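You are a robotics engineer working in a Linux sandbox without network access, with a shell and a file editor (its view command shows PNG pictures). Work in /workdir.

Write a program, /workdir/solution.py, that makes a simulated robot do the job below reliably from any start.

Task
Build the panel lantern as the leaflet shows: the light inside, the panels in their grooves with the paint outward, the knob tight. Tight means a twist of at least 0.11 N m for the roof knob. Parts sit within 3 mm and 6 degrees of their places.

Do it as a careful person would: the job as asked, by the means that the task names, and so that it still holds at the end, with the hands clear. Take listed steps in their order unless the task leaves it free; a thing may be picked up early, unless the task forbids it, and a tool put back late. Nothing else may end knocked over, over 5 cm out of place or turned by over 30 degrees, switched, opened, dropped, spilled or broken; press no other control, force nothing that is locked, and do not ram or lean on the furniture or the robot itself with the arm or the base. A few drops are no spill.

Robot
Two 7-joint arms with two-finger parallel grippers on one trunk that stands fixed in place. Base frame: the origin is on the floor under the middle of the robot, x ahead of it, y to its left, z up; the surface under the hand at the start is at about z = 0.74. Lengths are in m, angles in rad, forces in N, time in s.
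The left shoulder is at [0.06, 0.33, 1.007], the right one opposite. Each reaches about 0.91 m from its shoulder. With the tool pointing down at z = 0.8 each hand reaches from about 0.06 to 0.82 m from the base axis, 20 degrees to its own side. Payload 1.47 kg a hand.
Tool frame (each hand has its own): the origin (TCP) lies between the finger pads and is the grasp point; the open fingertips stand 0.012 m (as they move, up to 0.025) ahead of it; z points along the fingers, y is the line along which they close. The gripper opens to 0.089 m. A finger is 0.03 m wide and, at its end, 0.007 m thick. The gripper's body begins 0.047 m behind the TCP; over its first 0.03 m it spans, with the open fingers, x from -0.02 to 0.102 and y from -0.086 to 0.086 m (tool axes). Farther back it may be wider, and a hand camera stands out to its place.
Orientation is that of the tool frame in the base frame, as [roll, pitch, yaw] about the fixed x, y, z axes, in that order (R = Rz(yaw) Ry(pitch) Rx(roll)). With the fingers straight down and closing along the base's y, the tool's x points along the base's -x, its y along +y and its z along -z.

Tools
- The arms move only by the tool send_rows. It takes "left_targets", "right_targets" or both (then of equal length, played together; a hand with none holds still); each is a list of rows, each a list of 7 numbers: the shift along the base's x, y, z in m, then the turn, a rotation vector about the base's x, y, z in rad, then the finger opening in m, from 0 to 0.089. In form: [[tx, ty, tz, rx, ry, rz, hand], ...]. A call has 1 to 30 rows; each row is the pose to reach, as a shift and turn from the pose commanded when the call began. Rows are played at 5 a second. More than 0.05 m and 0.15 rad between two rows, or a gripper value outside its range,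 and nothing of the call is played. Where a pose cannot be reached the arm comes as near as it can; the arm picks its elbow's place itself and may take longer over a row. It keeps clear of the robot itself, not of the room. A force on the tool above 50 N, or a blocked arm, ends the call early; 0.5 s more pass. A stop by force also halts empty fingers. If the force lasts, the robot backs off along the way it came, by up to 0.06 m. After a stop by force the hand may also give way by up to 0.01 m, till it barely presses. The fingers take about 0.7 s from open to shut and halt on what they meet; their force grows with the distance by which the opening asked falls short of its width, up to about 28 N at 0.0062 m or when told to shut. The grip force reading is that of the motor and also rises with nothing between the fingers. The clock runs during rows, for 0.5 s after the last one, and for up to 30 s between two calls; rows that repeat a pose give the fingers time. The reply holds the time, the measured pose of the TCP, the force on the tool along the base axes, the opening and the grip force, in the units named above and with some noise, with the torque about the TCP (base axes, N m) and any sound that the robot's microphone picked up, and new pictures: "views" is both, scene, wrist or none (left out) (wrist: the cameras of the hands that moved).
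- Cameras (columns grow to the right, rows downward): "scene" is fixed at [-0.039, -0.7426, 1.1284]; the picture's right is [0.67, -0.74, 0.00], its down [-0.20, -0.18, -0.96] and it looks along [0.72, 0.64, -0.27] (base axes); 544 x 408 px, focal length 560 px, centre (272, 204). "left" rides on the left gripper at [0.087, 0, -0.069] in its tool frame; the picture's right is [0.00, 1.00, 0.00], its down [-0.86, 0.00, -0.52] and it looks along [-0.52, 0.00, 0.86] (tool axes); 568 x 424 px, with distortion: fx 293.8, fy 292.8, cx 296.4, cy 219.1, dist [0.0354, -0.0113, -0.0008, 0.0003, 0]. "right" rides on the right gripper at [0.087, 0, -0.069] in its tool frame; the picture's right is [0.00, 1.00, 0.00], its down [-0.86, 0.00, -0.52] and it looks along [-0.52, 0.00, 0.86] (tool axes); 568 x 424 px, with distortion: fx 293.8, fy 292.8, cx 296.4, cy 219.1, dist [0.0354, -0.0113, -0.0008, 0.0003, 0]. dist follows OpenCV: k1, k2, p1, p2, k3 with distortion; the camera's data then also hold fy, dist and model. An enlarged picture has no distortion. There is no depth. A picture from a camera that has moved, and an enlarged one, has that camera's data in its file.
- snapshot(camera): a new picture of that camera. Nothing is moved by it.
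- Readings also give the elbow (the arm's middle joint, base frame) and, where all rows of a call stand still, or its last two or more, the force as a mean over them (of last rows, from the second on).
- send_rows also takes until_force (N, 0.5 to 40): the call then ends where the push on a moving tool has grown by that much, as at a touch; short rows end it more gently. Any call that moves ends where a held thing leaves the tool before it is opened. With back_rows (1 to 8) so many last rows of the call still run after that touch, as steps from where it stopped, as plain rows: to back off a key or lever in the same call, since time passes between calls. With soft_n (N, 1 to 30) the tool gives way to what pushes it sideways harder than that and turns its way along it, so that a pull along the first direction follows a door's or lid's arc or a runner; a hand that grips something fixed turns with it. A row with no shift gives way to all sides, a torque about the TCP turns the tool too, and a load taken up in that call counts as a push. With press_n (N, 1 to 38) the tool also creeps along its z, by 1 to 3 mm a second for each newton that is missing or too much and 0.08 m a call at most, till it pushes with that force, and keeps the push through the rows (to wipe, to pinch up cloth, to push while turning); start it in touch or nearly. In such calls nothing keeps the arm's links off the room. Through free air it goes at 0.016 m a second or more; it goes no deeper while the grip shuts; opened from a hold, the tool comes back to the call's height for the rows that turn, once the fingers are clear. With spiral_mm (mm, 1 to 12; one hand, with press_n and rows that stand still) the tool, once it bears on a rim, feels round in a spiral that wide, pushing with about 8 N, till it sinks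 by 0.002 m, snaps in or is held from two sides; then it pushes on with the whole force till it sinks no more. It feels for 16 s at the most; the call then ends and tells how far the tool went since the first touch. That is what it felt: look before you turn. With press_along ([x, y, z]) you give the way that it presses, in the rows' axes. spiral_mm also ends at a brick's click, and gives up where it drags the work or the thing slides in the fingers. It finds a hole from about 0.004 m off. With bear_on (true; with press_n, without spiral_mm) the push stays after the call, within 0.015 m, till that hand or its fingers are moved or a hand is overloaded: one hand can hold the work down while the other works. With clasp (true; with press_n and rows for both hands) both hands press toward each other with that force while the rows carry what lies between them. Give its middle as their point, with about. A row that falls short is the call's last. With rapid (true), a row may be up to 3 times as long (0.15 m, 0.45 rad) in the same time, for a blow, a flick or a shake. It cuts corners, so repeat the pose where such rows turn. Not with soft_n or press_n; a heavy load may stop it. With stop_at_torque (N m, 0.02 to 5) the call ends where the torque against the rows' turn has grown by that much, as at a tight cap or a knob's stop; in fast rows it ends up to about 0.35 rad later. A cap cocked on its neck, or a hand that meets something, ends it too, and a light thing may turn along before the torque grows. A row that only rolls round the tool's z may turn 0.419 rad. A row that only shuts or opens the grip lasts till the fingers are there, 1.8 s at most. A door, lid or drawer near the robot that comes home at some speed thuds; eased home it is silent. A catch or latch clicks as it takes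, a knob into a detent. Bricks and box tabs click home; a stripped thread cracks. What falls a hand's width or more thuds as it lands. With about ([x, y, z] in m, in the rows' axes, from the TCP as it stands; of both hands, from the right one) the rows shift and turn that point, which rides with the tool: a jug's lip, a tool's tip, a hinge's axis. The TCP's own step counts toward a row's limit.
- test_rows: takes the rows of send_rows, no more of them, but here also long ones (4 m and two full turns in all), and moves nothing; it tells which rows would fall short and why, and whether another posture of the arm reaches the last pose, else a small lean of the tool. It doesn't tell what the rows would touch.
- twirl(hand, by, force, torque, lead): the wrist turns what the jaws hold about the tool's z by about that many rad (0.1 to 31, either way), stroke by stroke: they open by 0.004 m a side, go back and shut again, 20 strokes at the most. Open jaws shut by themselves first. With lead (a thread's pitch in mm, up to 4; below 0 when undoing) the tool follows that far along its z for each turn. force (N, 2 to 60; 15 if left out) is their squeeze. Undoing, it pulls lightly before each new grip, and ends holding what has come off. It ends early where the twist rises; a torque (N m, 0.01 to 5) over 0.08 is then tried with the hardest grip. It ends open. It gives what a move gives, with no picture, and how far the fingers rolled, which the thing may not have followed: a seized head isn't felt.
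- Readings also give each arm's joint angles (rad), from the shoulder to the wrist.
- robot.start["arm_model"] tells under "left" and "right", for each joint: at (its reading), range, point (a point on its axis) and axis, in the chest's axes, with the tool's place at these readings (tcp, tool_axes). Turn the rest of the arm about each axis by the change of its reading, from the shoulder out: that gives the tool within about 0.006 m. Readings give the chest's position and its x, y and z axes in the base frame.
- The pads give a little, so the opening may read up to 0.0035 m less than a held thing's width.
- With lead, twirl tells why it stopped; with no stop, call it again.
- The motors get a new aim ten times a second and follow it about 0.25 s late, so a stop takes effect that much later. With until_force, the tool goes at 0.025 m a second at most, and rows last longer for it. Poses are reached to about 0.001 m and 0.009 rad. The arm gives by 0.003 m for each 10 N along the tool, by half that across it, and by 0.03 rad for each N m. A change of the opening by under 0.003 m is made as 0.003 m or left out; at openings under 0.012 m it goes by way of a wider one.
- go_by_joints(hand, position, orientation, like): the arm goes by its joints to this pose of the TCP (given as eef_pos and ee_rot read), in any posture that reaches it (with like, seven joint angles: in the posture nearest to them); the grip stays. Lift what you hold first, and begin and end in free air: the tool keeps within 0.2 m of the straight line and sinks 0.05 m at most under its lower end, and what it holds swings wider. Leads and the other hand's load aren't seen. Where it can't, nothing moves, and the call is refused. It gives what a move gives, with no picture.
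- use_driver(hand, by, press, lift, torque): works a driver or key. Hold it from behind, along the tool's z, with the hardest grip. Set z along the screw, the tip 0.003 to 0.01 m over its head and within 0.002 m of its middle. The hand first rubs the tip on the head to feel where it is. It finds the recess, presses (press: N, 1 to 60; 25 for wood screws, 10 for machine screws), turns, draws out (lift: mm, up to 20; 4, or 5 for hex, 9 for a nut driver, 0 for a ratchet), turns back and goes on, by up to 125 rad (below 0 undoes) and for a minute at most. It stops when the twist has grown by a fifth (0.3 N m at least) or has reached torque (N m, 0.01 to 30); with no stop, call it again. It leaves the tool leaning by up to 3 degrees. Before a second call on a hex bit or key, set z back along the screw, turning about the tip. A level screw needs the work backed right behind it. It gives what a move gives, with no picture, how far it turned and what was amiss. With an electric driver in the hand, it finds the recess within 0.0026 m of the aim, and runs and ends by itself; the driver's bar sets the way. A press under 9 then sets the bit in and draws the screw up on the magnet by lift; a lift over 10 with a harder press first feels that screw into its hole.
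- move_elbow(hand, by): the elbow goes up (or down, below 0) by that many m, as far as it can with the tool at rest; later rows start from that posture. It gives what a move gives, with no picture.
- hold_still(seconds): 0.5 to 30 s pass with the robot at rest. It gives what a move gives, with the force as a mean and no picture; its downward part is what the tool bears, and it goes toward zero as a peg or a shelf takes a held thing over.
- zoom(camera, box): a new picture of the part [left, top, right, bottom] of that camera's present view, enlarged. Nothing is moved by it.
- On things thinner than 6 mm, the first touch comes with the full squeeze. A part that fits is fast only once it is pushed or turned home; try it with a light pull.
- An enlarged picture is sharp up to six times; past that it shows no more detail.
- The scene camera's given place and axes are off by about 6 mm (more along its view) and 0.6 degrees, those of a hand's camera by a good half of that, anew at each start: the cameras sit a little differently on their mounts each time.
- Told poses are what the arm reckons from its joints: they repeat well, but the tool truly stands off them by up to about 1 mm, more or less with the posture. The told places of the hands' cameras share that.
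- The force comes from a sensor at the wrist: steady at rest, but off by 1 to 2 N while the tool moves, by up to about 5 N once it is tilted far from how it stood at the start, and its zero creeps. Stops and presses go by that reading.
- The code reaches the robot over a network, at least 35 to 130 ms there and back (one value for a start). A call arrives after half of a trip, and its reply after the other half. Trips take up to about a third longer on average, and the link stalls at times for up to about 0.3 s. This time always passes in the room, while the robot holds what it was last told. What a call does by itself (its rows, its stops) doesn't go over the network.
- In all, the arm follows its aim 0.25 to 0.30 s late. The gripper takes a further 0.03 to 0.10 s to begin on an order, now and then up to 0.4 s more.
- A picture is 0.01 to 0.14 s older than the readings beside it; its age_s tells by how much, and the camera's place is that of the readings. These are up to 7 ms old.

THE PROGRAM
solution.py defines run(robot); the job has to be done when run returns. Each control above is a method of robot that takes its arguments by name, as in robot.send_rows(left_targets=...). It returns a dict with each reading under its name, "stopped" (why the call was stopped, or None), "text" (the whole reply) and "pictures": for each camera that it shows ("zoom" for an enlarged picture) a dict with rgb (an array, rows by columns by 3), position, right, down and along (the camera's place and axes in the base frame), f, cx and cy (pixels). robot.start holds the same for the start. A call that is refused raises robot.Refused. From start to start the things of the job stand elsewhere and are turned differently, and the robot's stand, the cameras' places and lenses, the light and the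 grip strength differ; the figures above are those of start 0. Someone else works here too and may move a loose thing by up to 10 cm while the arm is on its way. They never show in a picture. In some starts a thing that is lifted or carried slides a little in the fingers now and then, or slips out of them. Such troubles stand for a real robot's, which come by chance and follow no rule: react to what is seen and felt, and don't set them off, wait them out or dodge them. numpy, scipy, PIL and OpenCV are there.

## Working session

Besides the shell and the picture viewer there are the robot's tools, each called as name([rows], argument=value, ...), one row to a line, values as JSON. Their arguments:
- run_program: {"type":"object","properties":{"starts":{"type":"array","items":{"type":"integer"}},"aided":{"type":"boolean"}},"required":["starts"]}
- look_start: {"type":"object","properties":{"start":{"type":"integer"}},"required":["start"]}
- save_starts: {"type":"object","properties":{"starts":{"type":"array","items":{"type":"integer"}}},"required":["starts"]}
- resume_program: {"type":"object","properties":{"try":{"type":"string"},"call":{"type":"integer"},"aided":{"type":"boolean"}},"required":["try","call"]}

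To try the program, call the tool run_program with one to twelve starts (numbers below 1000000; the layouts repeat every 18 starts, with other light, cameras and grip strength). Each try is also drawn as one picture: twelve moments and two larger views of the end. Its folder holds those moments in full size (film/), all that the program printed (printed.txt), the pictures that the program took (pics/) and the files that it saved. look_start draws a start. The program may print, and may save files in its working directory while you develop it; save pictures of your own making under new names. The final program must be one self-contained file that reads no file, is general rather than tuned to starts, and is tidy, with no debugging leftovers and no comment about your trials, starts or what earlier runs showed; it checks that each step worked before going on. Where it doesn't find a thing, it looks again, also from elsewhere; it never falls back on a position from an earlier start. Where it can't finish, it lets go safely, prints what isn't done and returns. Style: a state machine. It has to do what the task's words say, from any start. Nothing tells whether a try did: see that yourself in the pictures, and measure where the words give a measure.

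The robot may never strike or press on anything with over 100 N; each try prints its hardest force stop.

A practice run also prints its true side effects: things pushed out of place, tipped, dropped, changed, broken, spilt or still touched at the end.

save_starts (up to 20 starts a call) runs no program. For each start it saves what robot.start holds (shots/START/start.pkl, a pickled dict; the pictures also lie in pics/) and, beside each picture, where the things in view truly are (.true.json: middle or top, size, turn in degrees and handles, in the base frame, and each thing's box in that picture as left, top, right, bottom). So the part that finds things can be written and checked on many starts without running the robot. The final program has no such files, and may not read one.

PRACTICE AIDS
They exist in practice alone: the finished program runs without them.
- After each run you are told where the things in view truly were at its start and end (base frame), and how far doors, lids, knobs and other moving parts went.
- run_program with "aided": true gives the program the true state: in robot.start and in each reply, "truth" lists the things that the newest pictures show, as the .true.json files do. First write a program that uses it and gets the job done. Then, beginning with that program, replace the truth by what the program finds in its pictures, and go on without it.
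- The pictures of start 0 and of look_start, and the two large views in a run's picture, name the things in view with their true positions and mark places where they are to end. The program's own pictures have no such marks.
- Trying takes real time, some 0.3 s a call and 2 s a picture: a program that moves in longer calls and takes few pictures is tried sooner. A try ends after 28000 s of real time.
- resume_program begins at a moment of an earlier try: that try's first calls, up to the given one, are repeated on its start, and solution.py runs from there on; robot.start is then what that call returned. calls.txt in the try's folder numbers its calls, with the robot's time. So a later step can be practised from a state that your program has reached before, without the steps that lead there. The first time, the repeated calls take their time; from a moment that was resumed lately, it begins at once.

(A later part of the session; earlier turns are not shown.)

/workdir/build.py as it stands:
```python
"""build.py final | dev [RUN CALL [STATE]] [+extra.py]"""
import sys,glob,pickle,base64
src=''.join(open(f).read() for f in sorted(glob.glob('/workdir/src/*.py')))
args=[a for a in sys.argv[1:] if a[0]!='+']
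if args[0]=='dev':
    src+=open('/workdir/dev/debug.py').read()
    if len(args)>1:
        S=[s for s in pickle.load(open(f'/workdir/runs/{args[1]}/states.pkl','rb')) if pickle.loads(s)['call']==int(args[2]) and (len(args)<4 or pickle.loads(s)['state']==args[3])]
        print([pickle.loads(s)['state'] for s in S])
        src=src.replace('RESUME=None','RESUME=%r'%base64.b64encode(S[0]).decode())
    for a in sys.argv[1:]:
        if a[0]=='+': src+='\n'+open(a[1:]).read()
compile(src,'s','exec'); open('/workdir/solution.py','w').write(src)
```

```bash
cd /workdir; cat src/70_job.py
```

```text
# ---------------------------------------------------------------- the job

State = enum.Enum('State', 'SURVEY HUNT ARRANGE DRAG CHOOSE NUDGE PICK ALIGN INSERT GAUGE SCREW RELEASE CHECK RECOVER FINISH END')


class Step(collections.namedtuple('Step', 'name parts host seat')):
    def is_done(self):
        return any(t.seat is not None and length((t.seat - self.seat)[:3, 3]) < MM for t in self.parts)


OVERVIEWS = [(0, 0), (0.07, 0.06), (-0.05, 0.14)]      # ahead, aside
STATIONS = [(0, 30), (70, -5), (-70, -5)]           # turn and tilt of the hand, in degrees, for a fallen part
TWIST = 0.15                                        # N m, for the knob
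STANDING = freedom(1.5, 1.5, 0.5, 1, 1, 3)          # a part in a block or in the lantern
TOLERANCE = {LIGHT: 0.35 * MM, POST: 0.25 * MM, PANEL: 0.25 * MM, ROOF: 1 * MM, KNOB: 0.4 * MM}
HOME = {LIGHT: 2.4 * MM, POST: 5 * MM, PANEL: 8 * MM, ROOF: 4 * MM, KNOB: 9.5 * MM}      # a touch lower down means "in"
SEARCH = [(0, 0), (0, 0), (1.8, 0), (-1.8, 0), (0, 1.8), (0, -1.8), (3.2, 1), (-3.2, -1), (2, -2), (-2, 2), (4.5, 0), (-4.5, 0)]


class Job:
    MOST_TROUBLES = 30
    MOST_RETRIES = 7

    def __init__(self, robot):
        self.link = Link(robot)
        self.arms = [Arm(self.link, 'left'), Arm(self.link, 'right')]
        self.bench = bench = Bench()
        self.planner = Planner(bench, self.arms)
        self.steps = ([Step('the light', [bench.light], bench.base, LIGHT_SEAT)]
                      + [Step(f'post {k + 1}', bench.posts, bench.base, m) for k, m in enumerate(POST_SEATS)]
                      + [Step(f'panel {k + 1}', bench.panels, bench.base, m) for k, m in enumerate(PANEL_SEATS)]
                      + [Step('the roof', [bench.roof], bench.base, ROOF_SEAT),
                         Step('the knob', [bench.knob], bench.roof, KNOB_SEAT)])
        self.state = State.SURVEY
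        self.move = None
        self.stuck = None           # a part that can't be taken where it lies
        self.troubles = 0
        self.retries = 0            # troubles since the last part went in
        self.surveys = 0            # in a row
        self.missing = set()        # parts hunted in vain since then

    def open_steps(self):
        return [step for step in self.steps if not step.is_done()]

    def run(self):
        while self.state is not State.END:
            try:
                self.state = getattr(self, self.state.name.lower())()
            except Trouble as trouble:
                print(f'{self.state.name}: {trouble}')
                self.troubles += 1
                self.retries += 1
                self.state = State.RECOVER if self.troubles <= self.MOST_TROUBLES else State.FINISH

    # ------------------------------------------------------------ getting about

    def body(self, arm):
        """Points of the hand and of what it holds, in the tool frame."""
        held = [carry(t.local, t.shape.skin) for t in self.bench.all if t.carrier is arm]
        return np.concatenate([hand_skin(arm.opening)] + held)

    def travel(self, arm, goal):
        across, down = self.planner.route(arm, goal, self.body(arm))
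        arm.parked = False
        arm.move(*across)
        if down and arm.feel(*down, force=6):
            raise Trouble(f'the {arm.side} hand met something on its way down')

    def unwind(self, arm, tilt=10 * DEG):
        """Lifts the hand well above all things, sets the arm's joints there, and gives the tool this tilt."""
        arm.parked = False
        arm.play(arm.path(self.planner.way_up(arm, arm.aim, self.body(arm)), 0.035))
        heading = arm.bearing(arm.aim[:3, 3])
        out = 0.5 if is_level(arm.aim) or tilt > 60 * DEG else 0.36
        high = tool_pose(arm.shoulder + (out * np.cos(heading), out * np.sin(heading), 0.08), heading, 10 * DEG)
        way = [shifted(arm.aim, high[:3, 3] - arm.aim[:3, 3])]
        if is_level(arm.aim):
            way += [tool_pose(high[:3, 3], heading, tool_angles(arm.aim)[1]), high]
        arm.play(arm.path(way, 0.035))
        arm.unwind(high)
        arm.move(tool_pose(high[:3, 3], heading, tilt))

    def park(self, arm):
        if not arm.parked:
            if arm.wound_up:
                self.unwind(arm)
            self.travel(arm, tool_pose((0.38, arm.sign * 0.42, 1.08), 0, 30 * DEG))
            arm.parked = True

    def take_turn(self, arm):
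        """Gets the other arm out of the way, and this one into shape."""
        self.park(self.arms[arm is self.arms[0]])
        if arm.wound_up and not self.move:
            self.unwind(arm)
        return arm

    def nearest_arm(self, place):
        return self.take_turn(min(self.arms, key=lambda arm: length(place - arm.shoulder)))

    # ------------------------------------------------------------ looking

    def overview(self, ahead=0.0, aside=0.0):
        """One picture from each hand, high above the table."""
        shots = []
        for arm in sorted(self.arms, key=lambda arm: arm.parked):
            view = arm.drawn_in(tool_pose((0.51 + ahead, arm.sign * (0.19 + aside) - 0.06, 1.11), 0, 30 * DEG))
            if arm.table_colour is None:
                arm.unwind(view)
            self.travel(arm, view)
            shots.append(arm.snapshot())
            if arm.table_colour is None:
                arm.table_colour = shots[-1].table_colour()
        return shots

    def calibrate(self, arm):
        """Finds how the camera sits on the hand, from several views of the base."""
        bench, base, shots = self.bench, self.bench.base, []
        self.take_turn(arm)
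        for turn, tilt, distance in ((0, 30, 0.24), (50, 35, 0.22), (90, 5, 0.24), (-45, 30, 0.32), (-90, 10, 0.24)):
            self.travel(arm, self.planner.vantage(arm, base.place, turn * DEG, tilt * DEG, distance))
            shots.append(arm.zoom(base.points, 20))
            result = fit(shots, BASE, upright(*base.place[:2], TABLE_Z, yaw_of(base.pose)), freedom(10, 10, 0, 0, 0, 10),
                         bench.things([base]), 8 * MM, mount_slack=freedom(3, 3, 4, 0.6, 0.6, 0.6))
            if result.share < 0.65:
                arm.mount = np.eye(4)
                raise Trouble(f'the {arm.side} camera does not show the base where it should be')
            base.pose = result.pose
        arm.calibrated = True

    def survey(self):
        """Sees that each loose thing is where it was, and looks for those that are not."""
        bench = self.bench
        shots = self.overview(*OVERVIEWS[self.surveys % len(OVERVIEWS)])
        self.surveys += 1
        for arm in self.arms[::-1]:
            if not arm.calibrated:
                if not any(bench.find([shot], bench.base) for shot in sorted(shots, key=lambda shot: shot.arm is not arm)):
                    raise Trouble('the base is not seen')
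                self.calibrate(arm)
        if bench.table is None:
            bench.outline_table(shots)
        loose = [t for t in bench.all if t.carrier is None and t.shape not in (POST, PANEL) and t not in bench.fallen]
        for thing in loose:
            if thing not in bench.lost and thing.stands and thing is not bench.leaflet:
                fits = [result for result in (bench.fit([shot], thing) for shot in shots) if result.count >= 20]
                if fits and max(result.share for result in fits) < 0.6:
                    bench.lost.add(thing)
        for thing in loose:
            if thing in bench.lost:
                bench.find(shots, thing)
        if not any(post.carrier is bench.post_block for post in bench.posts):
            bench.lost.discard(bench.post_block)
        if bench.lost - bench.fallen and self.surveys % len(OVERVIEWS):
            return State.SURVEY
        if bench.lost - set(bench.parts):
            raise Trouble('not found: ' + ', '.join(t.shape.name for t in bench.lost))
        self.surveys = 0
        return State.HUNT

    def stereo_views(self, arm, spot, turn, tilt):
        """Five pictures of all round a spot: from one place, and from four sides of there."""
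        arm.opening = arm.OPEN
        middle = arm.drawn_in(shifted(self.planner.vantage(arm, spot, turn, tilt, 0.24), 0.03 * UP), 0.04)
        right, down = (middle @ arm.camera)[:3, :2].T
        around, shots = spot + skin(boxes((-100, 100, -100, 100, 0, 0), (0, 0, 0, 0, 0, 100)), 0.1), []
        for by in (0 * UP, down, -down, right, -right):
            self.travel(arm, self.planner.roomy(arm, shifted(middle, 0.04 * by), hand_skin(arm.OPEN)))
            shots.append(arm.zoom(around, 0))
        return shots

    def look_round(self, part, spot, hunches):
        """The pose of a lost part near a spot, from up to three sides, or None."""
        bench, arm = self.bench, self.nearest_arm(spot)
        shots, cloud, best = [], np.zeros((0, 2, 3)), None
        for station, (turn, tilt) in enumerate(STATIONS):
            views = self.stereo_views(arm, spot, turn * DEG, tilt * DEG)
            for thing in bench.things() if not station else ():
                if thing.carrier is not bench.base and views[0].sees(thing.points, ()).mean() > 0.5:
                    bench.refit(views[:3], thing, *((ON_TABLE, 5 * MM) if thing.stands else (STANDING, 2 * MM)))
            shots += views[1:]
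            cloud = bench.unexplained(np.concatenate([cloud, point_cloud(views)]))
            merit, best = bench.locate(part, shots, cloud, hunches + [best] * (best is not None))
            if merit > (1, 0.7, 0.45)[station]:
                return best
            if merit > 0.4:
                spot = np.array([*carry(best, part.shape.middle)[:2], spot[2]])
            elif not hunches and not any(len(clump) > 25 and np.ptp(clump[:, 0], axis=0).max() < 0.2 for clump in clumps(cloud)):
                break
        return None

    def hunt(self):
        """Looks for a lost part where it was last, and then all over the table."""
        bench = self.bench
        part = next((t for t in bench.parts if t in bench.lost - self.missing), None)
        if part is None:
            return State.ARRANGE
        step = self.open_steps()[0]
        seat = step.host.pose @ step.seat
        spots = sorted(grid((0.54, 0.7), np.arange(-0.5, 0.25, 0.18), TABLE_Z + 0.02).reshape(-1, 3),
                       key=lambda spot: length(spot - part.middle))
        places = [(spot, []) for spot in spots]
        if part in bench.fallen:
            places.insert(0, (np.array([*part.middle[:2], TABLE_Z + 0.02]), [seat]))
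        for spot, hunches in places:
            m = self.look_round(part, spot, hunches)
            if m is not None:
                bench.lost.discard(part)
                bench.fallen.discard(part)
                part.pose = m
                if part in step.parts and part is not bench.knob and alike(part.shape, m, seat, 2.5 * MM):
                    part.build_in(step.host, step.seat)
                return State.HUNT
        print(f'A {part.shape.name} is not found.')
        self.missing.add(part)
        return State.HUNT

    def miss(self, part):
        """A part is not where it was: a survey finds it if it has only been slid along, else a hunt."""
        if self.retries or not part.stands or part.shape is POST:
            self.bench.lose(part)
        raise Trouble(f'the {part.shape.name} is not where it was')

    def study(self, part):
        """Looks at a part from near by: where it is, and how its grooves or its paint face."""
        bench, arm = self.bench, self.nearest_arm(part.place)
        middle = carry(part.pose, (0, 0, 0.6 * part.shape.height))
        if part.shape is PANEL:
            middle += 0.1 * part.pose[:3, 1] * np.sign(part.pose[:3, 1] @ arm.inward(part.pose))
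        self.travel(arm, self.planner.vantage(arm, middle, (0, 25, -25)[self.retries % 3] * DEG))
        if part.carrier and not bench.refit([arm.zoom(part.carrier.points, 20)], part.carrier, ON_TABLE, 5 * MM):
            raise Trouble(f'the {part.carrier.shape.name} is not where it was')
        shot = arm.zoom(part.points, 15)
        if not bench.refit([shot], part, *((STANDING, 2.5 * MM) if part.carrier else (ON_TABLE, 5 * MM))):
            self.miss(part)
        if part.shape is POST:
            part.pose = grooves_ahead(shot, part.pose)
        if part.shape is PANEL:
            part.pose = paint_ahead(shot, part.pose, bench.things([part]))

    def look_at_held(self, shot):
        """Measures how the part sits in the fingers; it may have slid or swung."""
        move = self.move
        part, pads = move.part, move.grasp.pads
        slack = move.grasp.slack * ((1, 1, 0, 1, 0.25, 1) if move.gauged else 1)
        others = self.bench.things([part, move.host])
        shape = PANEL_END_ON if part.shape is PANEL and move.grasp.width < 0.01 else part.shape
        slides = [(aside, 0, 0) for aside in (0, 2, -2)] + [(0, down, 0) for down in np.arange(2, move.grasp.overlap / MM, 2)]
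        if shape is not PANEL_END_ON:
            slides += [(0, 0, swing) for swing in (4, -4, 8, -8, 14, -14, 22, -22)]
        guesses = (shifted(part.pose @ pads @ pose((0, aside * MM, 0), (0, swing * DEG, 0)) @ inverse(pads), -down * MM * UP)
                   for aside, down, swing in slides)
        result = best_fit([shot], shape, guesses, slack, others, (2 if part.shape is PANEL else 3.5) * MM, pads)
        if result.share >= 0.5:
            move.gauged &= length(result.pose[:3, 3] - part.place) < 2 * MM
            part.pose = result.pose
        elif move.host or move.is_empty:
            raise Trouble(f'the {part.shape.name} is not seen in the fingers')

    def look_at_seat(self, shot):
        """Measures where the part has to go."""
        move, bench = self.move, self.bench
        if move.host is None:
            return move.seat
        if not bench.refit([shot], move.host, freedom(3, 3, 0.7, 0, 0, 2), 5 * MM):
            raise Trouble(f'the {move.host.shape.name} is not where it was')
        target = move.target
        if move.part.shape is PANEL and move.host is bench.base:
            grooves = []
            for side in (-1, 1):
                post = min(bench.posts, key=lambda t: length(t.place - carry(target, (side * 43 * MM, 0, 0))))
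                top = carry(post.pose, np.array([(*corner, 104) for corner in GROOVED]) * MM)
                if shot.sees(top, bench.things([post])).mean() > 0.25:
                    bench.refit([shot], post, freedom(0.5, 0.5, 0.2, 0.4, 0.4, 1.5), 1.2 * MM)
                grooves.append(min(carry(post.pose, np.array([(6, 0, 104), (0, 6, 104)]) * MM),
                                   key=lambda p: length((p - target[:3, 3])[:2])))
            (x, y, _), (dx, dy, _) = np.mean(grooves, axis=0), grooves[1] - grooves[0]
            target = upright(x, y, target[2, 3], np.arctan2(dy, dx))
        return target

    # ------------------------------------------------------------ bringing the base within reach

    def arrange(self):
        bench, planner = self.bench, self.planner
        if planner.base_spare(bench.base.pose) > 0.006:
            return State.CHOOSE
        swept = np.concatenate([bench.base.points[::7] + place - bench.base.place for place in planner.base_path()])
        for thing in (bench.light, bench.knob):
            if thing.carrier is None and thing not in bench.lost and distance_to(swept, thing.pose, thing.shape.solids).min() < 0.015:
                self.study(thing)
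                self.move = planner.move_aside(thing, keep_off=swept)
                if self.move is None:
                    raise Trouble(f'the {thing.shape.name} is in the way of the base')
                return State.PICK
        return State.DRAG

    def drag(self):
        """Slides the base by shut fingers in its recess."""
        bench, base, arm = self.bench, self.bench.base, self.nearest_arm(self.bench.base.place)
        path = self.planner.base_path()

        def in_recess(place, tilt):
            m = tool_pose(place + UP * (16 * MM + 9 * MM * np.sin(tilt)), arm.bearing(base.place), tilt)
            return shifted(m, -tip_ahead(0) * m[:3, 2])

        tilt = next((t for t in (0, 10 * DEG, 20 * DEG) if arm.reaches(shifted(in_recess(base.place, t), 0.04 * UP), 0.004)),
                    30 * DEG)
        arm.opening = 0.0
        self.travel(arm, shifted(in_recess(base.place, tilt), 0.04 * UP))
        if not bench.refit([arm.zoom(base.points, 20)], base):
            raise Trouble('the base is not where it was')
        floor = in_recess(base.place, tilt)
        arm.move(shifted(floor, 0.012 * UP))
        if not arm.feel(shifted(floor, -9 * MM * UP), force=4, step=2 * MM) or arm.pose[2, 3] > floor[2, 3] + 3 * MM:
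            raise Trouble('the fingers did not find the recess')
        start, way = shifted(arm.aim, 2 * MM * UP), path[-1] - path[0]
        places = path + [path[-1] + 7 * MM * way / length(way)]
        if arm.play([shifted(start, place - path[0]) for place in places], until_force=10):
            raise Trouble('the base does not slide')
        arm.move(shifted(arm.aim, 0.04 * UP - 4 * MM * way / length(way)))
        base.pose = shifted(base.pose, way)
        self.travel(arm, self.planner.vantage(arm, base.place))
        if not bench.find([arm.snapshot()], base, base.place[:2] - 0.03, base.place[:2] + 0.03):
            raise Trouble('the base is not seen after sliding it')
        return State.ARRANGE

    # ------------------------------------------------------------ one part after the other

    def choose(self):
        """Takes the next step's nearest part, a stray one first; it is stood up first if it can't go in as it lies."""
        if not self.open_steps():
            return State.FINISH
        step, planner = self.open_steps()[0], self.planner
        parts = [t for t in step.parts if t.seat is None and t not in self.bench.lost]
        if not parts:
            return State.HUNT if self.bench.lost - self.missing else State.FINISH
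        for part in sorted(parts, key=lambda t: (t.carrier is not None,
                                                 min(length(t.place - arm.shoulder) for arm in self.arms))):
            is_upright = lean_of(part.pose) < 10 * DEG
            if is_upright:
                self.study(part)
            ready = is_upright or part.shape not in (POST, PANEL)
            self.move = ready and planner.move_in(part, step.host, step.seat) or planner.move_aside(part)
            if self.move:
                return State.PICK
        self.stuck = parts[0]
        return State.NUDGE

    def nudge(self):
        """Drags a part that can't be taken where it lies into the open, under the tips of the shut fingers."""
        part = self.stuck
        arm, on_top, way = self.planner.nudge(part)
        self.take_turn(arm).opening = 0.0
        self.travel(arm, shifted(on_top, 0.015 * UP))
        self.bench.lose(part)
        if not arm.feel(shifted(on_top, -0.012 * UP), force=3, step=2 * MM):
            raise Trouble(f'the {part.shape.name} is not felt where it was seen')
        arm.play(arm.path([shifted(arm.aim, way)], 3 * MM), press_n=4, press_along=[0, 0, -1])
        arm.move(shifted(arm.aim, 0.02 * UP))
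        part.pose = shifted(part.pose, way)
        self.retries += 1
        return State.SURVEY if self.retries < self.MOST_RETRIES else State.FINISH

    def pick(self):
        move, bench = self.move, self.bench
        part, grasp, arm = move.part, move.grasp, self.take_turn(move.arm)
        back = way_back(part.pose @ grasp.tool)
        arm.opening = grasp.opening
        self.travel(arm, arm.drawn_in(shifted(part.pose @ grasp.tool, 0.04 * back), 0.003))
        shot = arm.zoom(part.points, 40 if part.carrier else 10)
        if part.carrier:
            bench.refit([shot], part.carrier, freedom(3, 3, 0, 0, 0, 1), 4 * MM)
        if not bench.refit([shot], part, *((ON_TABLE, 4 * MM) if part.stands else (STANDING, 2.5 * MM))):
            self.miss(part)
        goal = part.pose @ grasp.tool
        if arm.feel(shifted(goal, 0.03 * back), goal, force=6) and length((arm.pose - goal)[:3, 3]) > 2.5 * MM:
            arm.move(shifted(arm.aim, 0.025 * back))
            self.miss(part)
        if part.shape is PANEL and grasp.width > 0.07:      # its thin edges are reached by feeling for what it lies on
            reach_out = (tip_ahead(grasp.width) - tip_ahead(grasp.opening)) * -goal[2, 2]
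            floor = arm.feel(shifted(goal, -(reach_out + 1.5 * MM) * back), force=3, step=MM)
            arm.move(shifted(arm.aim, (reach_out + 0.4 * MM) * back) if floor else goal)
        arm.set_fingers(0)
        if move.is_empty or arm.gap > grasp.width + 2 * MM:
            arm.set_fingers(grasp.opening)
            arm.move(shifted(arm.aim, 0.025 * back))
            self.miss(part)
        if part is bench.knob and length(part.place - carry(bench.roof.pose, KNOB_SEAT[:3, 3])) < 8 * MM:
            self.unscrew()
        part.carrier, part.local = arm, inverse(grasp.tool)
        arm.move(shifted(arm.aim, 0.022 * back), step=8 * MM)
        return State.ALIGN

    def unscrew(self):
        arm = self.move.arm
        for _ in range(5):
            arm.twirl(-31, 0.3)
            if arm.gap < self.move.grasp.width + 2 * MM:
                arm.opening = 0.0
                return
        raise Trouble('the knob does not come off')

    def align(self):
        """Brings the part just above its seat, by pictures that show both."""
        move = self.move
        part, arm = move.part, self.take_turn(move.arm)
        foot = part.shape.skin[part.shape.skin[:, 2] == 0]
        tolerance = TOLERANCE[part.shape] if move.host else 2 * MM
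        hover = shifted(move.target @ inverse(part.local), (move.entry + 4 * MM) * UP)
        if is_level(hover) != is_level(arm.aim):
            self.unwind(arm, tool_angles(hover)[1])
        if length((hover - arm.aim)[:2, 3]) > 0.015 or arm.aim[2, 3] > hover[2, 3] + 0.04:
            arm.parked = False
            arm.move(*self.planner.route(arm, hover, self.body(arm))[0])
        for _ in range(5):
            around = carry(move.target, skin(boxes((-54, 54, -40, 40, 0, 0))) + move.entry * UP)
            shot = arm.zoom(np.concatenate([part.points, around]))
            self.look_at_held(shot)
            move.goal = self.look_at_seat(shot) @ inverse(part.local)
            search = tolerance * np.array([*SEARCH[move.tries], 0]) @ upright(0, 0, 0, tool_angles(move.goal)[0])[:3, :3].T
            hover = shifted(move.goal, (move.entry + 3 * MM) * UP + search)
            off = carry(hover @ part.local, foot) - carry(part.pose, foot)
            inside = off[:, 2].min() > 6 * MM and np.abs(off[:, :2]).max() < 2 * MM
            if inside or np.abs(off[:, :2]).max() < 1.4 * tolerance and np.abs(off[:, 2]).max() < 2 * MM:
                break
            if off[:, 2].min() < -8 * MM:
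                way = [m for m in self.planner.way_up(arm, hover, self.body(arm))[::-1] if m[2, 3] < arm.aim[2, 3]]
                if arm.feel(*way, shifted(hover, 2 * MM * UP), force=4):
                    self.count_try()
                    return State.GAUGE if move.host else State.INSERT
            else:
                arm.home_in(hover, carry(part.local, foot), tolerance)
        return State.INSERT

    def height_left(self):
        return self.move.arm.pose[2, 3] - self.move.goal[2, 3]

    def at_height(self, height):
        """The pose straight above or below the present one that leaves the part so high over its seat."""
        return shifted(self.move.arm.aim, (height - self.height_left()) * UP)

    def insert(self):
        """Lowers the part till it touches, and tells by the height whether it is in."""
        move, arm = self.move, self.move.arm
        if move.host is None:
            arm.feel(self.at_height(-0.015), force=3, step=2 * MM)
            return State.RELEASE
        home = HOME[move.part.shape]
        touched = self.height_left() > move.entry and arm.feel(self.at_height(move.entry - 4 * MM), force=3, step=MM)
        for force in (4, 7):
            if not touched or home <= self.height_left() < move.entry - 3 * MM:
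                touched = arm.feel(self.at_height(-7 * MM), force=force, step=3 * MM)
        if touched and self.height_left() < home:
            return State.SCREW if move.host is self.bench.roof else State.RELEASE
        self.count_try()
        if not move.gauged or abs(self.height_left() - move.entry) > 1.5 * MM:
            return State.GAUGE
        arm.move(self.at_height(move.entry + 0.028), step=0.015)
        return State.ALIGN

    def count_try(self):
        self.move.tries += 1
        if self.move.tries == len(SEARCH):
            raise Trouble(f'the {self.move.part.shape.name} does not go in')

    def gauge(self):
        """Touches down beside the seat, which tells how far the part hangs down."""
        move, arm, part = self.move, self.move.arm, self.move.part
        above = self.at_height(max(self.height_left(), move.entry) + 8 * MM)
        beside = shifted(above, 7.5 * MM * above[:3, 1])
        arm.move(above, beside, step=0.015)
        if not arm.feel(self.at_height(move.entry - 12 * MM), force=3, step=2 * MM):
            raise Trouble(f'the {part.shape.name} does not touch down where it should')
        part.pose = shifted(part.pose, (move.entry - self.height_left()) * UP)
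        move.gauged = True
        arm.move(beside, shifted(above, 0.02 * UP), step=0.015)
        return State.ALIGN

    def screw(self):
        """Runs the knob down lightly, so that the lantern does not turn along, and then draws it tight."""
        move, bench, arm = self.move, self.bench, self.move.arm
        tight = False
        for _ in range(7):
            tight = arm.twirl(31, 0.07) and arm.twirl(1, TWIST)
            if tight:
                break
        move.part.build_in(bench.roof, KNOB_SEAT)
        self.move = None
        shot = arm.zoom(bench.roof.points)
        seen = bench.refit([shot], bench.roof) and bench.refit([shot], bench.knob, freedom(0.3, 0.3, 4, 0.1, 0.1, 0), 5 * MM)
        if not (tight and seen and length((bench.knob.local - KNOB_SEAT)[:3, 3]) < 2.5 * MM):
            bench.lose(bench.knob)
            raise Trouble('the knob is not tight in its place')
        return State.CHOOSE

    def release(self):
        move = self.move
        part, arm = move.part, move.arm
        if part.shape is POST and move.host is self.bench.base:
            outward = move.target[:3, :3] @ (-1, -1, 0)
            arm.move(shifted(arm.aim, 0.8 * MM * outward + 0.5 * MM * UP))
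        part.ride_with(move.host)
        arm.set_fingers(move.grasp.width + 0.014)
        arm.move(shifted(arm.aim, 0.025 * way_back(arm.aim)), step=0.012)
        part.local = move.seat
        if move.host is self.bench.base:
            part.build_in(move.host, move.seat)
            return State.CHECK
        self.move = None
        if move.host is None and not part.stands:
            self.bench.lose(part)
        return State.HUNT

    def check(self):
        """Sees that the new part sits in its seat."""
        bench, part, arm = self.bench, self.move.part, self.move.arm
        self.move = None
        for turn, tilt in ((0, 30), (50, 15), (-50, 15)):
            self.travel(arm, self.planner.vantage(arm, bench.base.place + 0.1 * UP, turn * DEG, tilt * DEG, 0.18))
            shot = arm.zoom(np.concatenate([part.points, bench.base.points]))
            if bench.refit([shot], bench.base) and bench.refit([shot], part, STANDING, 2 * MM):
                self.retries, self.missing = 0, set()
                return State.CHOOSE
        bench.lose(part)
        raise Trouble(f'the {part.shape.name} is not seen in its place')

    def recover(self):
        """Looks round anew; a part that is still in the hand gets a second try, and is then set down first."""
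        move, self.move = self.move, None
        if move and move.part.carrier is move.arm:
            if move.is_empty:
                self.bench.lose(move.part)
            else:
                self.move = self.move_on(move)
        if self.retries >= self.MOST_RETRIES or any(t.carrier in self.arms for t in self.bench.parts) and not self.move:
            return State.FINISH
        return State.ALIGN if self.move else State.SURVEY

    def move_on(self, move):
        arm, part = move.arm, move.part
        arm.play(arm.path(self.planner.way_up(arm, arm.aim, self.body(arm)) or [arm.aim], 0.02))
        if move.is_first:
            move.tries, move.gauged, move.is_first = 0, False, False
            return move
        grasp = move.grasp._replace(tool=inverse(part.local))
        return self.planner.move_aside(part, grasp, slots=move.host is self.bench.base)

    def let_go(self, arm, part):
        """Sets a part down on the table, or else on whatever is under it."""
        spots = self.planner.free_spots(part, arm, np.zeros((0, 3)))
        if spots:
            above = shifted(arm.aim, (spots[0][1] - part.middle) * (1, 1, 0))
            arm.play(arm.path(self.planner.route(arm, above, self.body(arm))[0], 0.035))
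        arm.feel(shifted(arm.aim, (TABLE_Z - 0.01 - part.points[:, 2].min()) * UP), force=4)
        arm.set_fingers(arm.gap + 0.014)
        part.ride_with(None)

    def finish(self):
        for arm in self.arms:
            try:
                for part in [t for t in self.bench.parts if t.carrier is arm]:
                    self.let_go(arm, part)
                self.park(arm)
            except Trouble as trouble:
                print(f'FINISH: {trouble}')
        left = ', '.join(step.name for step in self.open_steps())
        print(f'Not done: {left}.' if left else 'The lantern is built.')
        return State.END


def run(robot):
    Job(robot).run()
```

```bash
cd /workdir; cp -r src /tmp/src_bak4; python3 build.py dev; cat dev/debug.py
```

```text
# ================= development only
import pickle, base64, traceback, sys
_LOG=open('log.txt','w'); _J=[None]; _N=[0]; _SH=[0]; _SNAP=[]; _TRUTH=[None]; _FITS=[]
def log(*a):
    j=_J[0]; print('%3d %6.1f'%(_N[0],j.link.readings['time_s'] if j else 0),*a,file=_LOG,flush=True)
def _p(m,ref=None):
    if ref is not None: m=inverse(ref)@m
    return '(%.2f %.2f %.2f | %.2f %.2f %.2f)'%(*(m[:3,3]*1000),*np.degrees(Rotation.from_matrix(m[:3,:3]).as_rotvec()))
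_call=Link.call
def call(self,name,**kw):
    r=_call(self,name,**kw); _N[0]+=1
    if r.get('truth'): _TRUTH[0]=r['truth']
    if name not in('zoom','snapshot'):
        side=kw.get('hand') or ('left' if 'left_targets' in kw else 'right')
        a=_J[0].arms[side=='right']; m=a.pose; q=a.reading('joint angles')
        o={k:v for k,v in kw.items() if 'targets' not in k and k not in('position','orientation','like','hand')}
        log('  ',name[:4],side[0],len(kw.get(side+'_targets',[])),' '.join('%s=%s'%(k[:7],v) for k,v in o.items()),'at %.1f %.1f %.1f'%tuple(m[:3,3]*1000),'h/t/r %.1f %.1f %.1f'%tuple(np.degrees(tool_angles(m))),'F',a.reading('contact_force'),'Tz',a.reading('ft_torque')[2],'gap %.1f'%(a.gap*1000),'q3 %.1f q5 %.1f q6 %.1f/%.1f q7 %.1f/%.1f'%(q[2],q[4],q[5],a.posture(m)[2],q[6],a.posture(m)[1]),('STOP '+r['stopped'][11:70]) if r['stopped'] else '')
        if name=='twirl' or 'press_n' in kw or 'stop_at_torque' in kw: log('     ',' ; '.join(l for l in r['text'].split('\n') if not l.startswith(('left_','right_','chest','time_s')))[:400])
        for k,v in r.items():
            if 'sound' in k and v: log('   SOUND',v)
    return r
Link.call=call
_shot=Shot.__init__
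def shot_init(self,picture,arm):
    _shot(self,picture,arm); self.n=_N[0]; self.marks={}
    _flush(); _FITS.append(self)
Shot.__init__=shot_init
def _flush():
    for s in _FITS[-3:]:
        if not s.marks or getattr(s,'drawn',None)==list(map(id,s.marks.values())): continue
        k=2; im=cv2.resize(s.rgb[...,::-1].astype(np.uint8),None,fx=k,fy=k,interpolation=cv2.INTER_CUBIC)
        for px in s.marks.values():
            for p in px: cv2.circle(im,tuple(np.round(((p+.5)*k-.5)*16).astype(int).tolist()),16,(0,0,255),-1,cv2.LINE_AA,4)
        cv2.putText(im,str(s.n),(5,25),0,.8,(255,255,255),2)
        cv2.imwrite('ov_%03d.jpg'%s.n,im,[1,85]); s.drawn=list(map(id,s.marks.values()))
    del _FITS[:-3]
_NAMES={'base':'lantern base','roof':'lantern roof','post block':'post block','panel block':'slotted block','light':'battery tea light','knob':'roof knob','post':'grooved post','panel':'poured panel'}
def _vs(shape,m):
    T=_TRUTH[0]
    if not T: return ''
    if isinstance(T,dict): T=T.get('things',sum((v if isinstance(v,list) else v.get('things',[]) for v in T.values() if isinstance(v,(list,dict))),[]))
    c=carry(m,(0,0,0.0145 if shape is KNOB else shape.height/2)); T=[t for t in T if t['name']==_NAMES.get(shape.name)]
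    if not T: return 'T?'
    t=min(T,key=lambda t:length(t['centre']-c))
    return 'T %.1f %.1f %.1f y%.0f t%s'%(*((t['centre']-c)*1000),np.degrees(wrap(t['yaw']*DEG-yaw_of(m),shape.period or 1e-6)),t['tilt'])
_ga=grooves_ahead
_fit=fit
def fit(shots,shape,guess,slack=ON_TABLE,things=(),*a,**kw):
    r=_fit(shots,shape,guess,slack,things,*a,**kw)
    if sys._getframe(3).f_code.co_name!='find' or r.share>0.6: log('    fit',shape.name,[s.n for s in shots],'share %.2f n %d'%(r.share,r.count),'d',_p(r.pose,guess),'at %.1f %.1f %.1f'%tuple(r.pose[:3,3]*1000),('mount '+_p(shots[0].arm.mount)) if 'mount_slack' in kw else '',_vs(shape,r.pose))
    for s in shots:
        key=(shape.name,tuple(np.round(r.pose[:2,3]/0.03)))
        if r.share>=getattr(s,'best',{}).get(key,0):
            s.best={**getattr(s,'best',{}),key:r.share}
            s.marks[key]=s.project(carry(r.pose,visible_edges(s,shape,r.pose,things)[0]))
    return r
def _dump(j):
    T=j.bench.all+j.arms; ix=lambda t:None if t is None else T.index(t); m=j.move
    return dict(call=_N[0],state=j.state.name,things=[(ix(t.carrier),t.local.copy(),t in j.bench.lost) for t in j.bench.all],seats=[t.seat for t in j.bench.all],fallen=[ix(t) for t in j.bench.fallen],table=j.bench.table,
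        arms=[{k:v for k,v in vars(a).items() if k!='link'} for a in j.arms],
        move=m and dict(vars(m),part=ix(m.part),arm=ix(m.arm),host=ix(m.host),grasp=tuple(m.grasp)))
def _restore(robot,d):
    class R: start=dict(robot.start,**{'arm_model':{s:dict(point=[[0,0,0]]) for s in('left','right')},'pictures':{s:dict(f=1,cx=0,cy=0,rgb=np.zeros((2,2,3)),position=[0,0,0],right=[1,0,0],down=[0,1,0],along=[0,0,1]) for s in('left','right')}})
    j=Job(R); j.link.robot=robot; T=j.bench.all+j.arms; ob=lambda i:None if i is None else T[i]
    j.bench.lost=set(); j.bench.table=d['table']; j.state=State[d['state']]
    for t,(c,l,lost) in zip(j.bench.all,d['things']):
        t.carrier,t.local=ob(c),l
        if lost: j.bench.lost.add(t)
    for t,s in zip(j.bench.all,d['seats']): t.seat=s
    j.bench.fallen={T[i] for i in d.get('fallen',[])}
    for a,v in zip(j.arms,d['arms']):
        vars(a).update(v)
        if length((a.aim-a.pose)[:3,3])>0.003: print('aim differs',a.side,a.aim[:3,3],a.pose[:3,3]); a.aim=a.pose
    if d['move']:
        m=d['move']; j.move=Move(ob(m['part']),ob(m['arm']),Grasp(*m['grasp']),ob(m['host']),m['seat'],m['entry'])
        vars(j.move).update({k:v for k,v in m.items() if k not in('part','arm','host','grasp')})
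    _N[0]=d['call']; return j
def _wrap(name):
    f=getattr(Job,name)
    def g(self):
        _SNAP.append(pickle.dumps(_dump(self))); pickle.dump(_SNAP,open('states.pkl','wb'))
        m=self.move
        log(name.upper(),''.join(s.name for s in self.open_steps()[:1]),('%s %s try %d'%(m.arm.side,m.part.shape.name,m.tries)) if m else '')
        try: return f(self)
        except Trouble as t: log('TROUBLE',t); raise
        finally: _flush()
    setattr(Job,name,g)
for _s in State:
    if _s is not State.END: _wrap(_s.name.lower())
_LEFT=[None]; _feel=Arm.feel
def feel(self,*a,**k):
    r=_feel(self,*a,**k); m=_J[0].move
    if m and m.goal is not None: _LEFT[0]=_J[0].height_left()
    return r
Arm.feel=feel
_ins=Job.insert
def _insert(self):
    m=self.move; a=m.arm; f=m.part.shape.skin[m.part.shape.skin[:,2]==0]; T=m.goal@m.part.local
    off=carry(inverse(T),carry(m.part.pose,f))-f
    _LEFT[0]=None; r=_ins(self); log('RESULT',m.part.shape.name,'try',m.tries,r.name,'off x %.2f..%.2f y %.2f..%.2f'%tuple(1000*v for v in(off[:,0].min(),off[:,0].max(),off[:,1].min(),off[:,1].max())),'left %.1f'%(_LEFT[0]*1000)); return r
Job.insert=_insert
RESUME=None
import time; _T0=time.time()
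_pa=paint_ahead
def paint_ahead(shot,m,things):
    s=shot.sample
    def smp(im,px,*a):
        r=s(im,px,*a); log('    PAINT bare %.2f n %d eye %.3f'%(r.mean(),r.size,carry(inverse(m),shot.eye[:3,3])[1])); return r
    shot.sample=smp
    try: r=_pa(shot,m,things); log('    PAINT',_vs(PANEL,r)); return r
    finally: del shot.sample
def run(robot):
    j=_J[0]=_restore(robot,pickle.loads(base64.b64decode(RESUME))) if RESUME else Job(robot)
    try: j.run()
    except Exception: log(traceback.format_exc()); print(traceback.format_exc()[-600:])
    import time; log('END real %.0f cpu %.0f'%(time.time()-_T0,time.process_time()))
```

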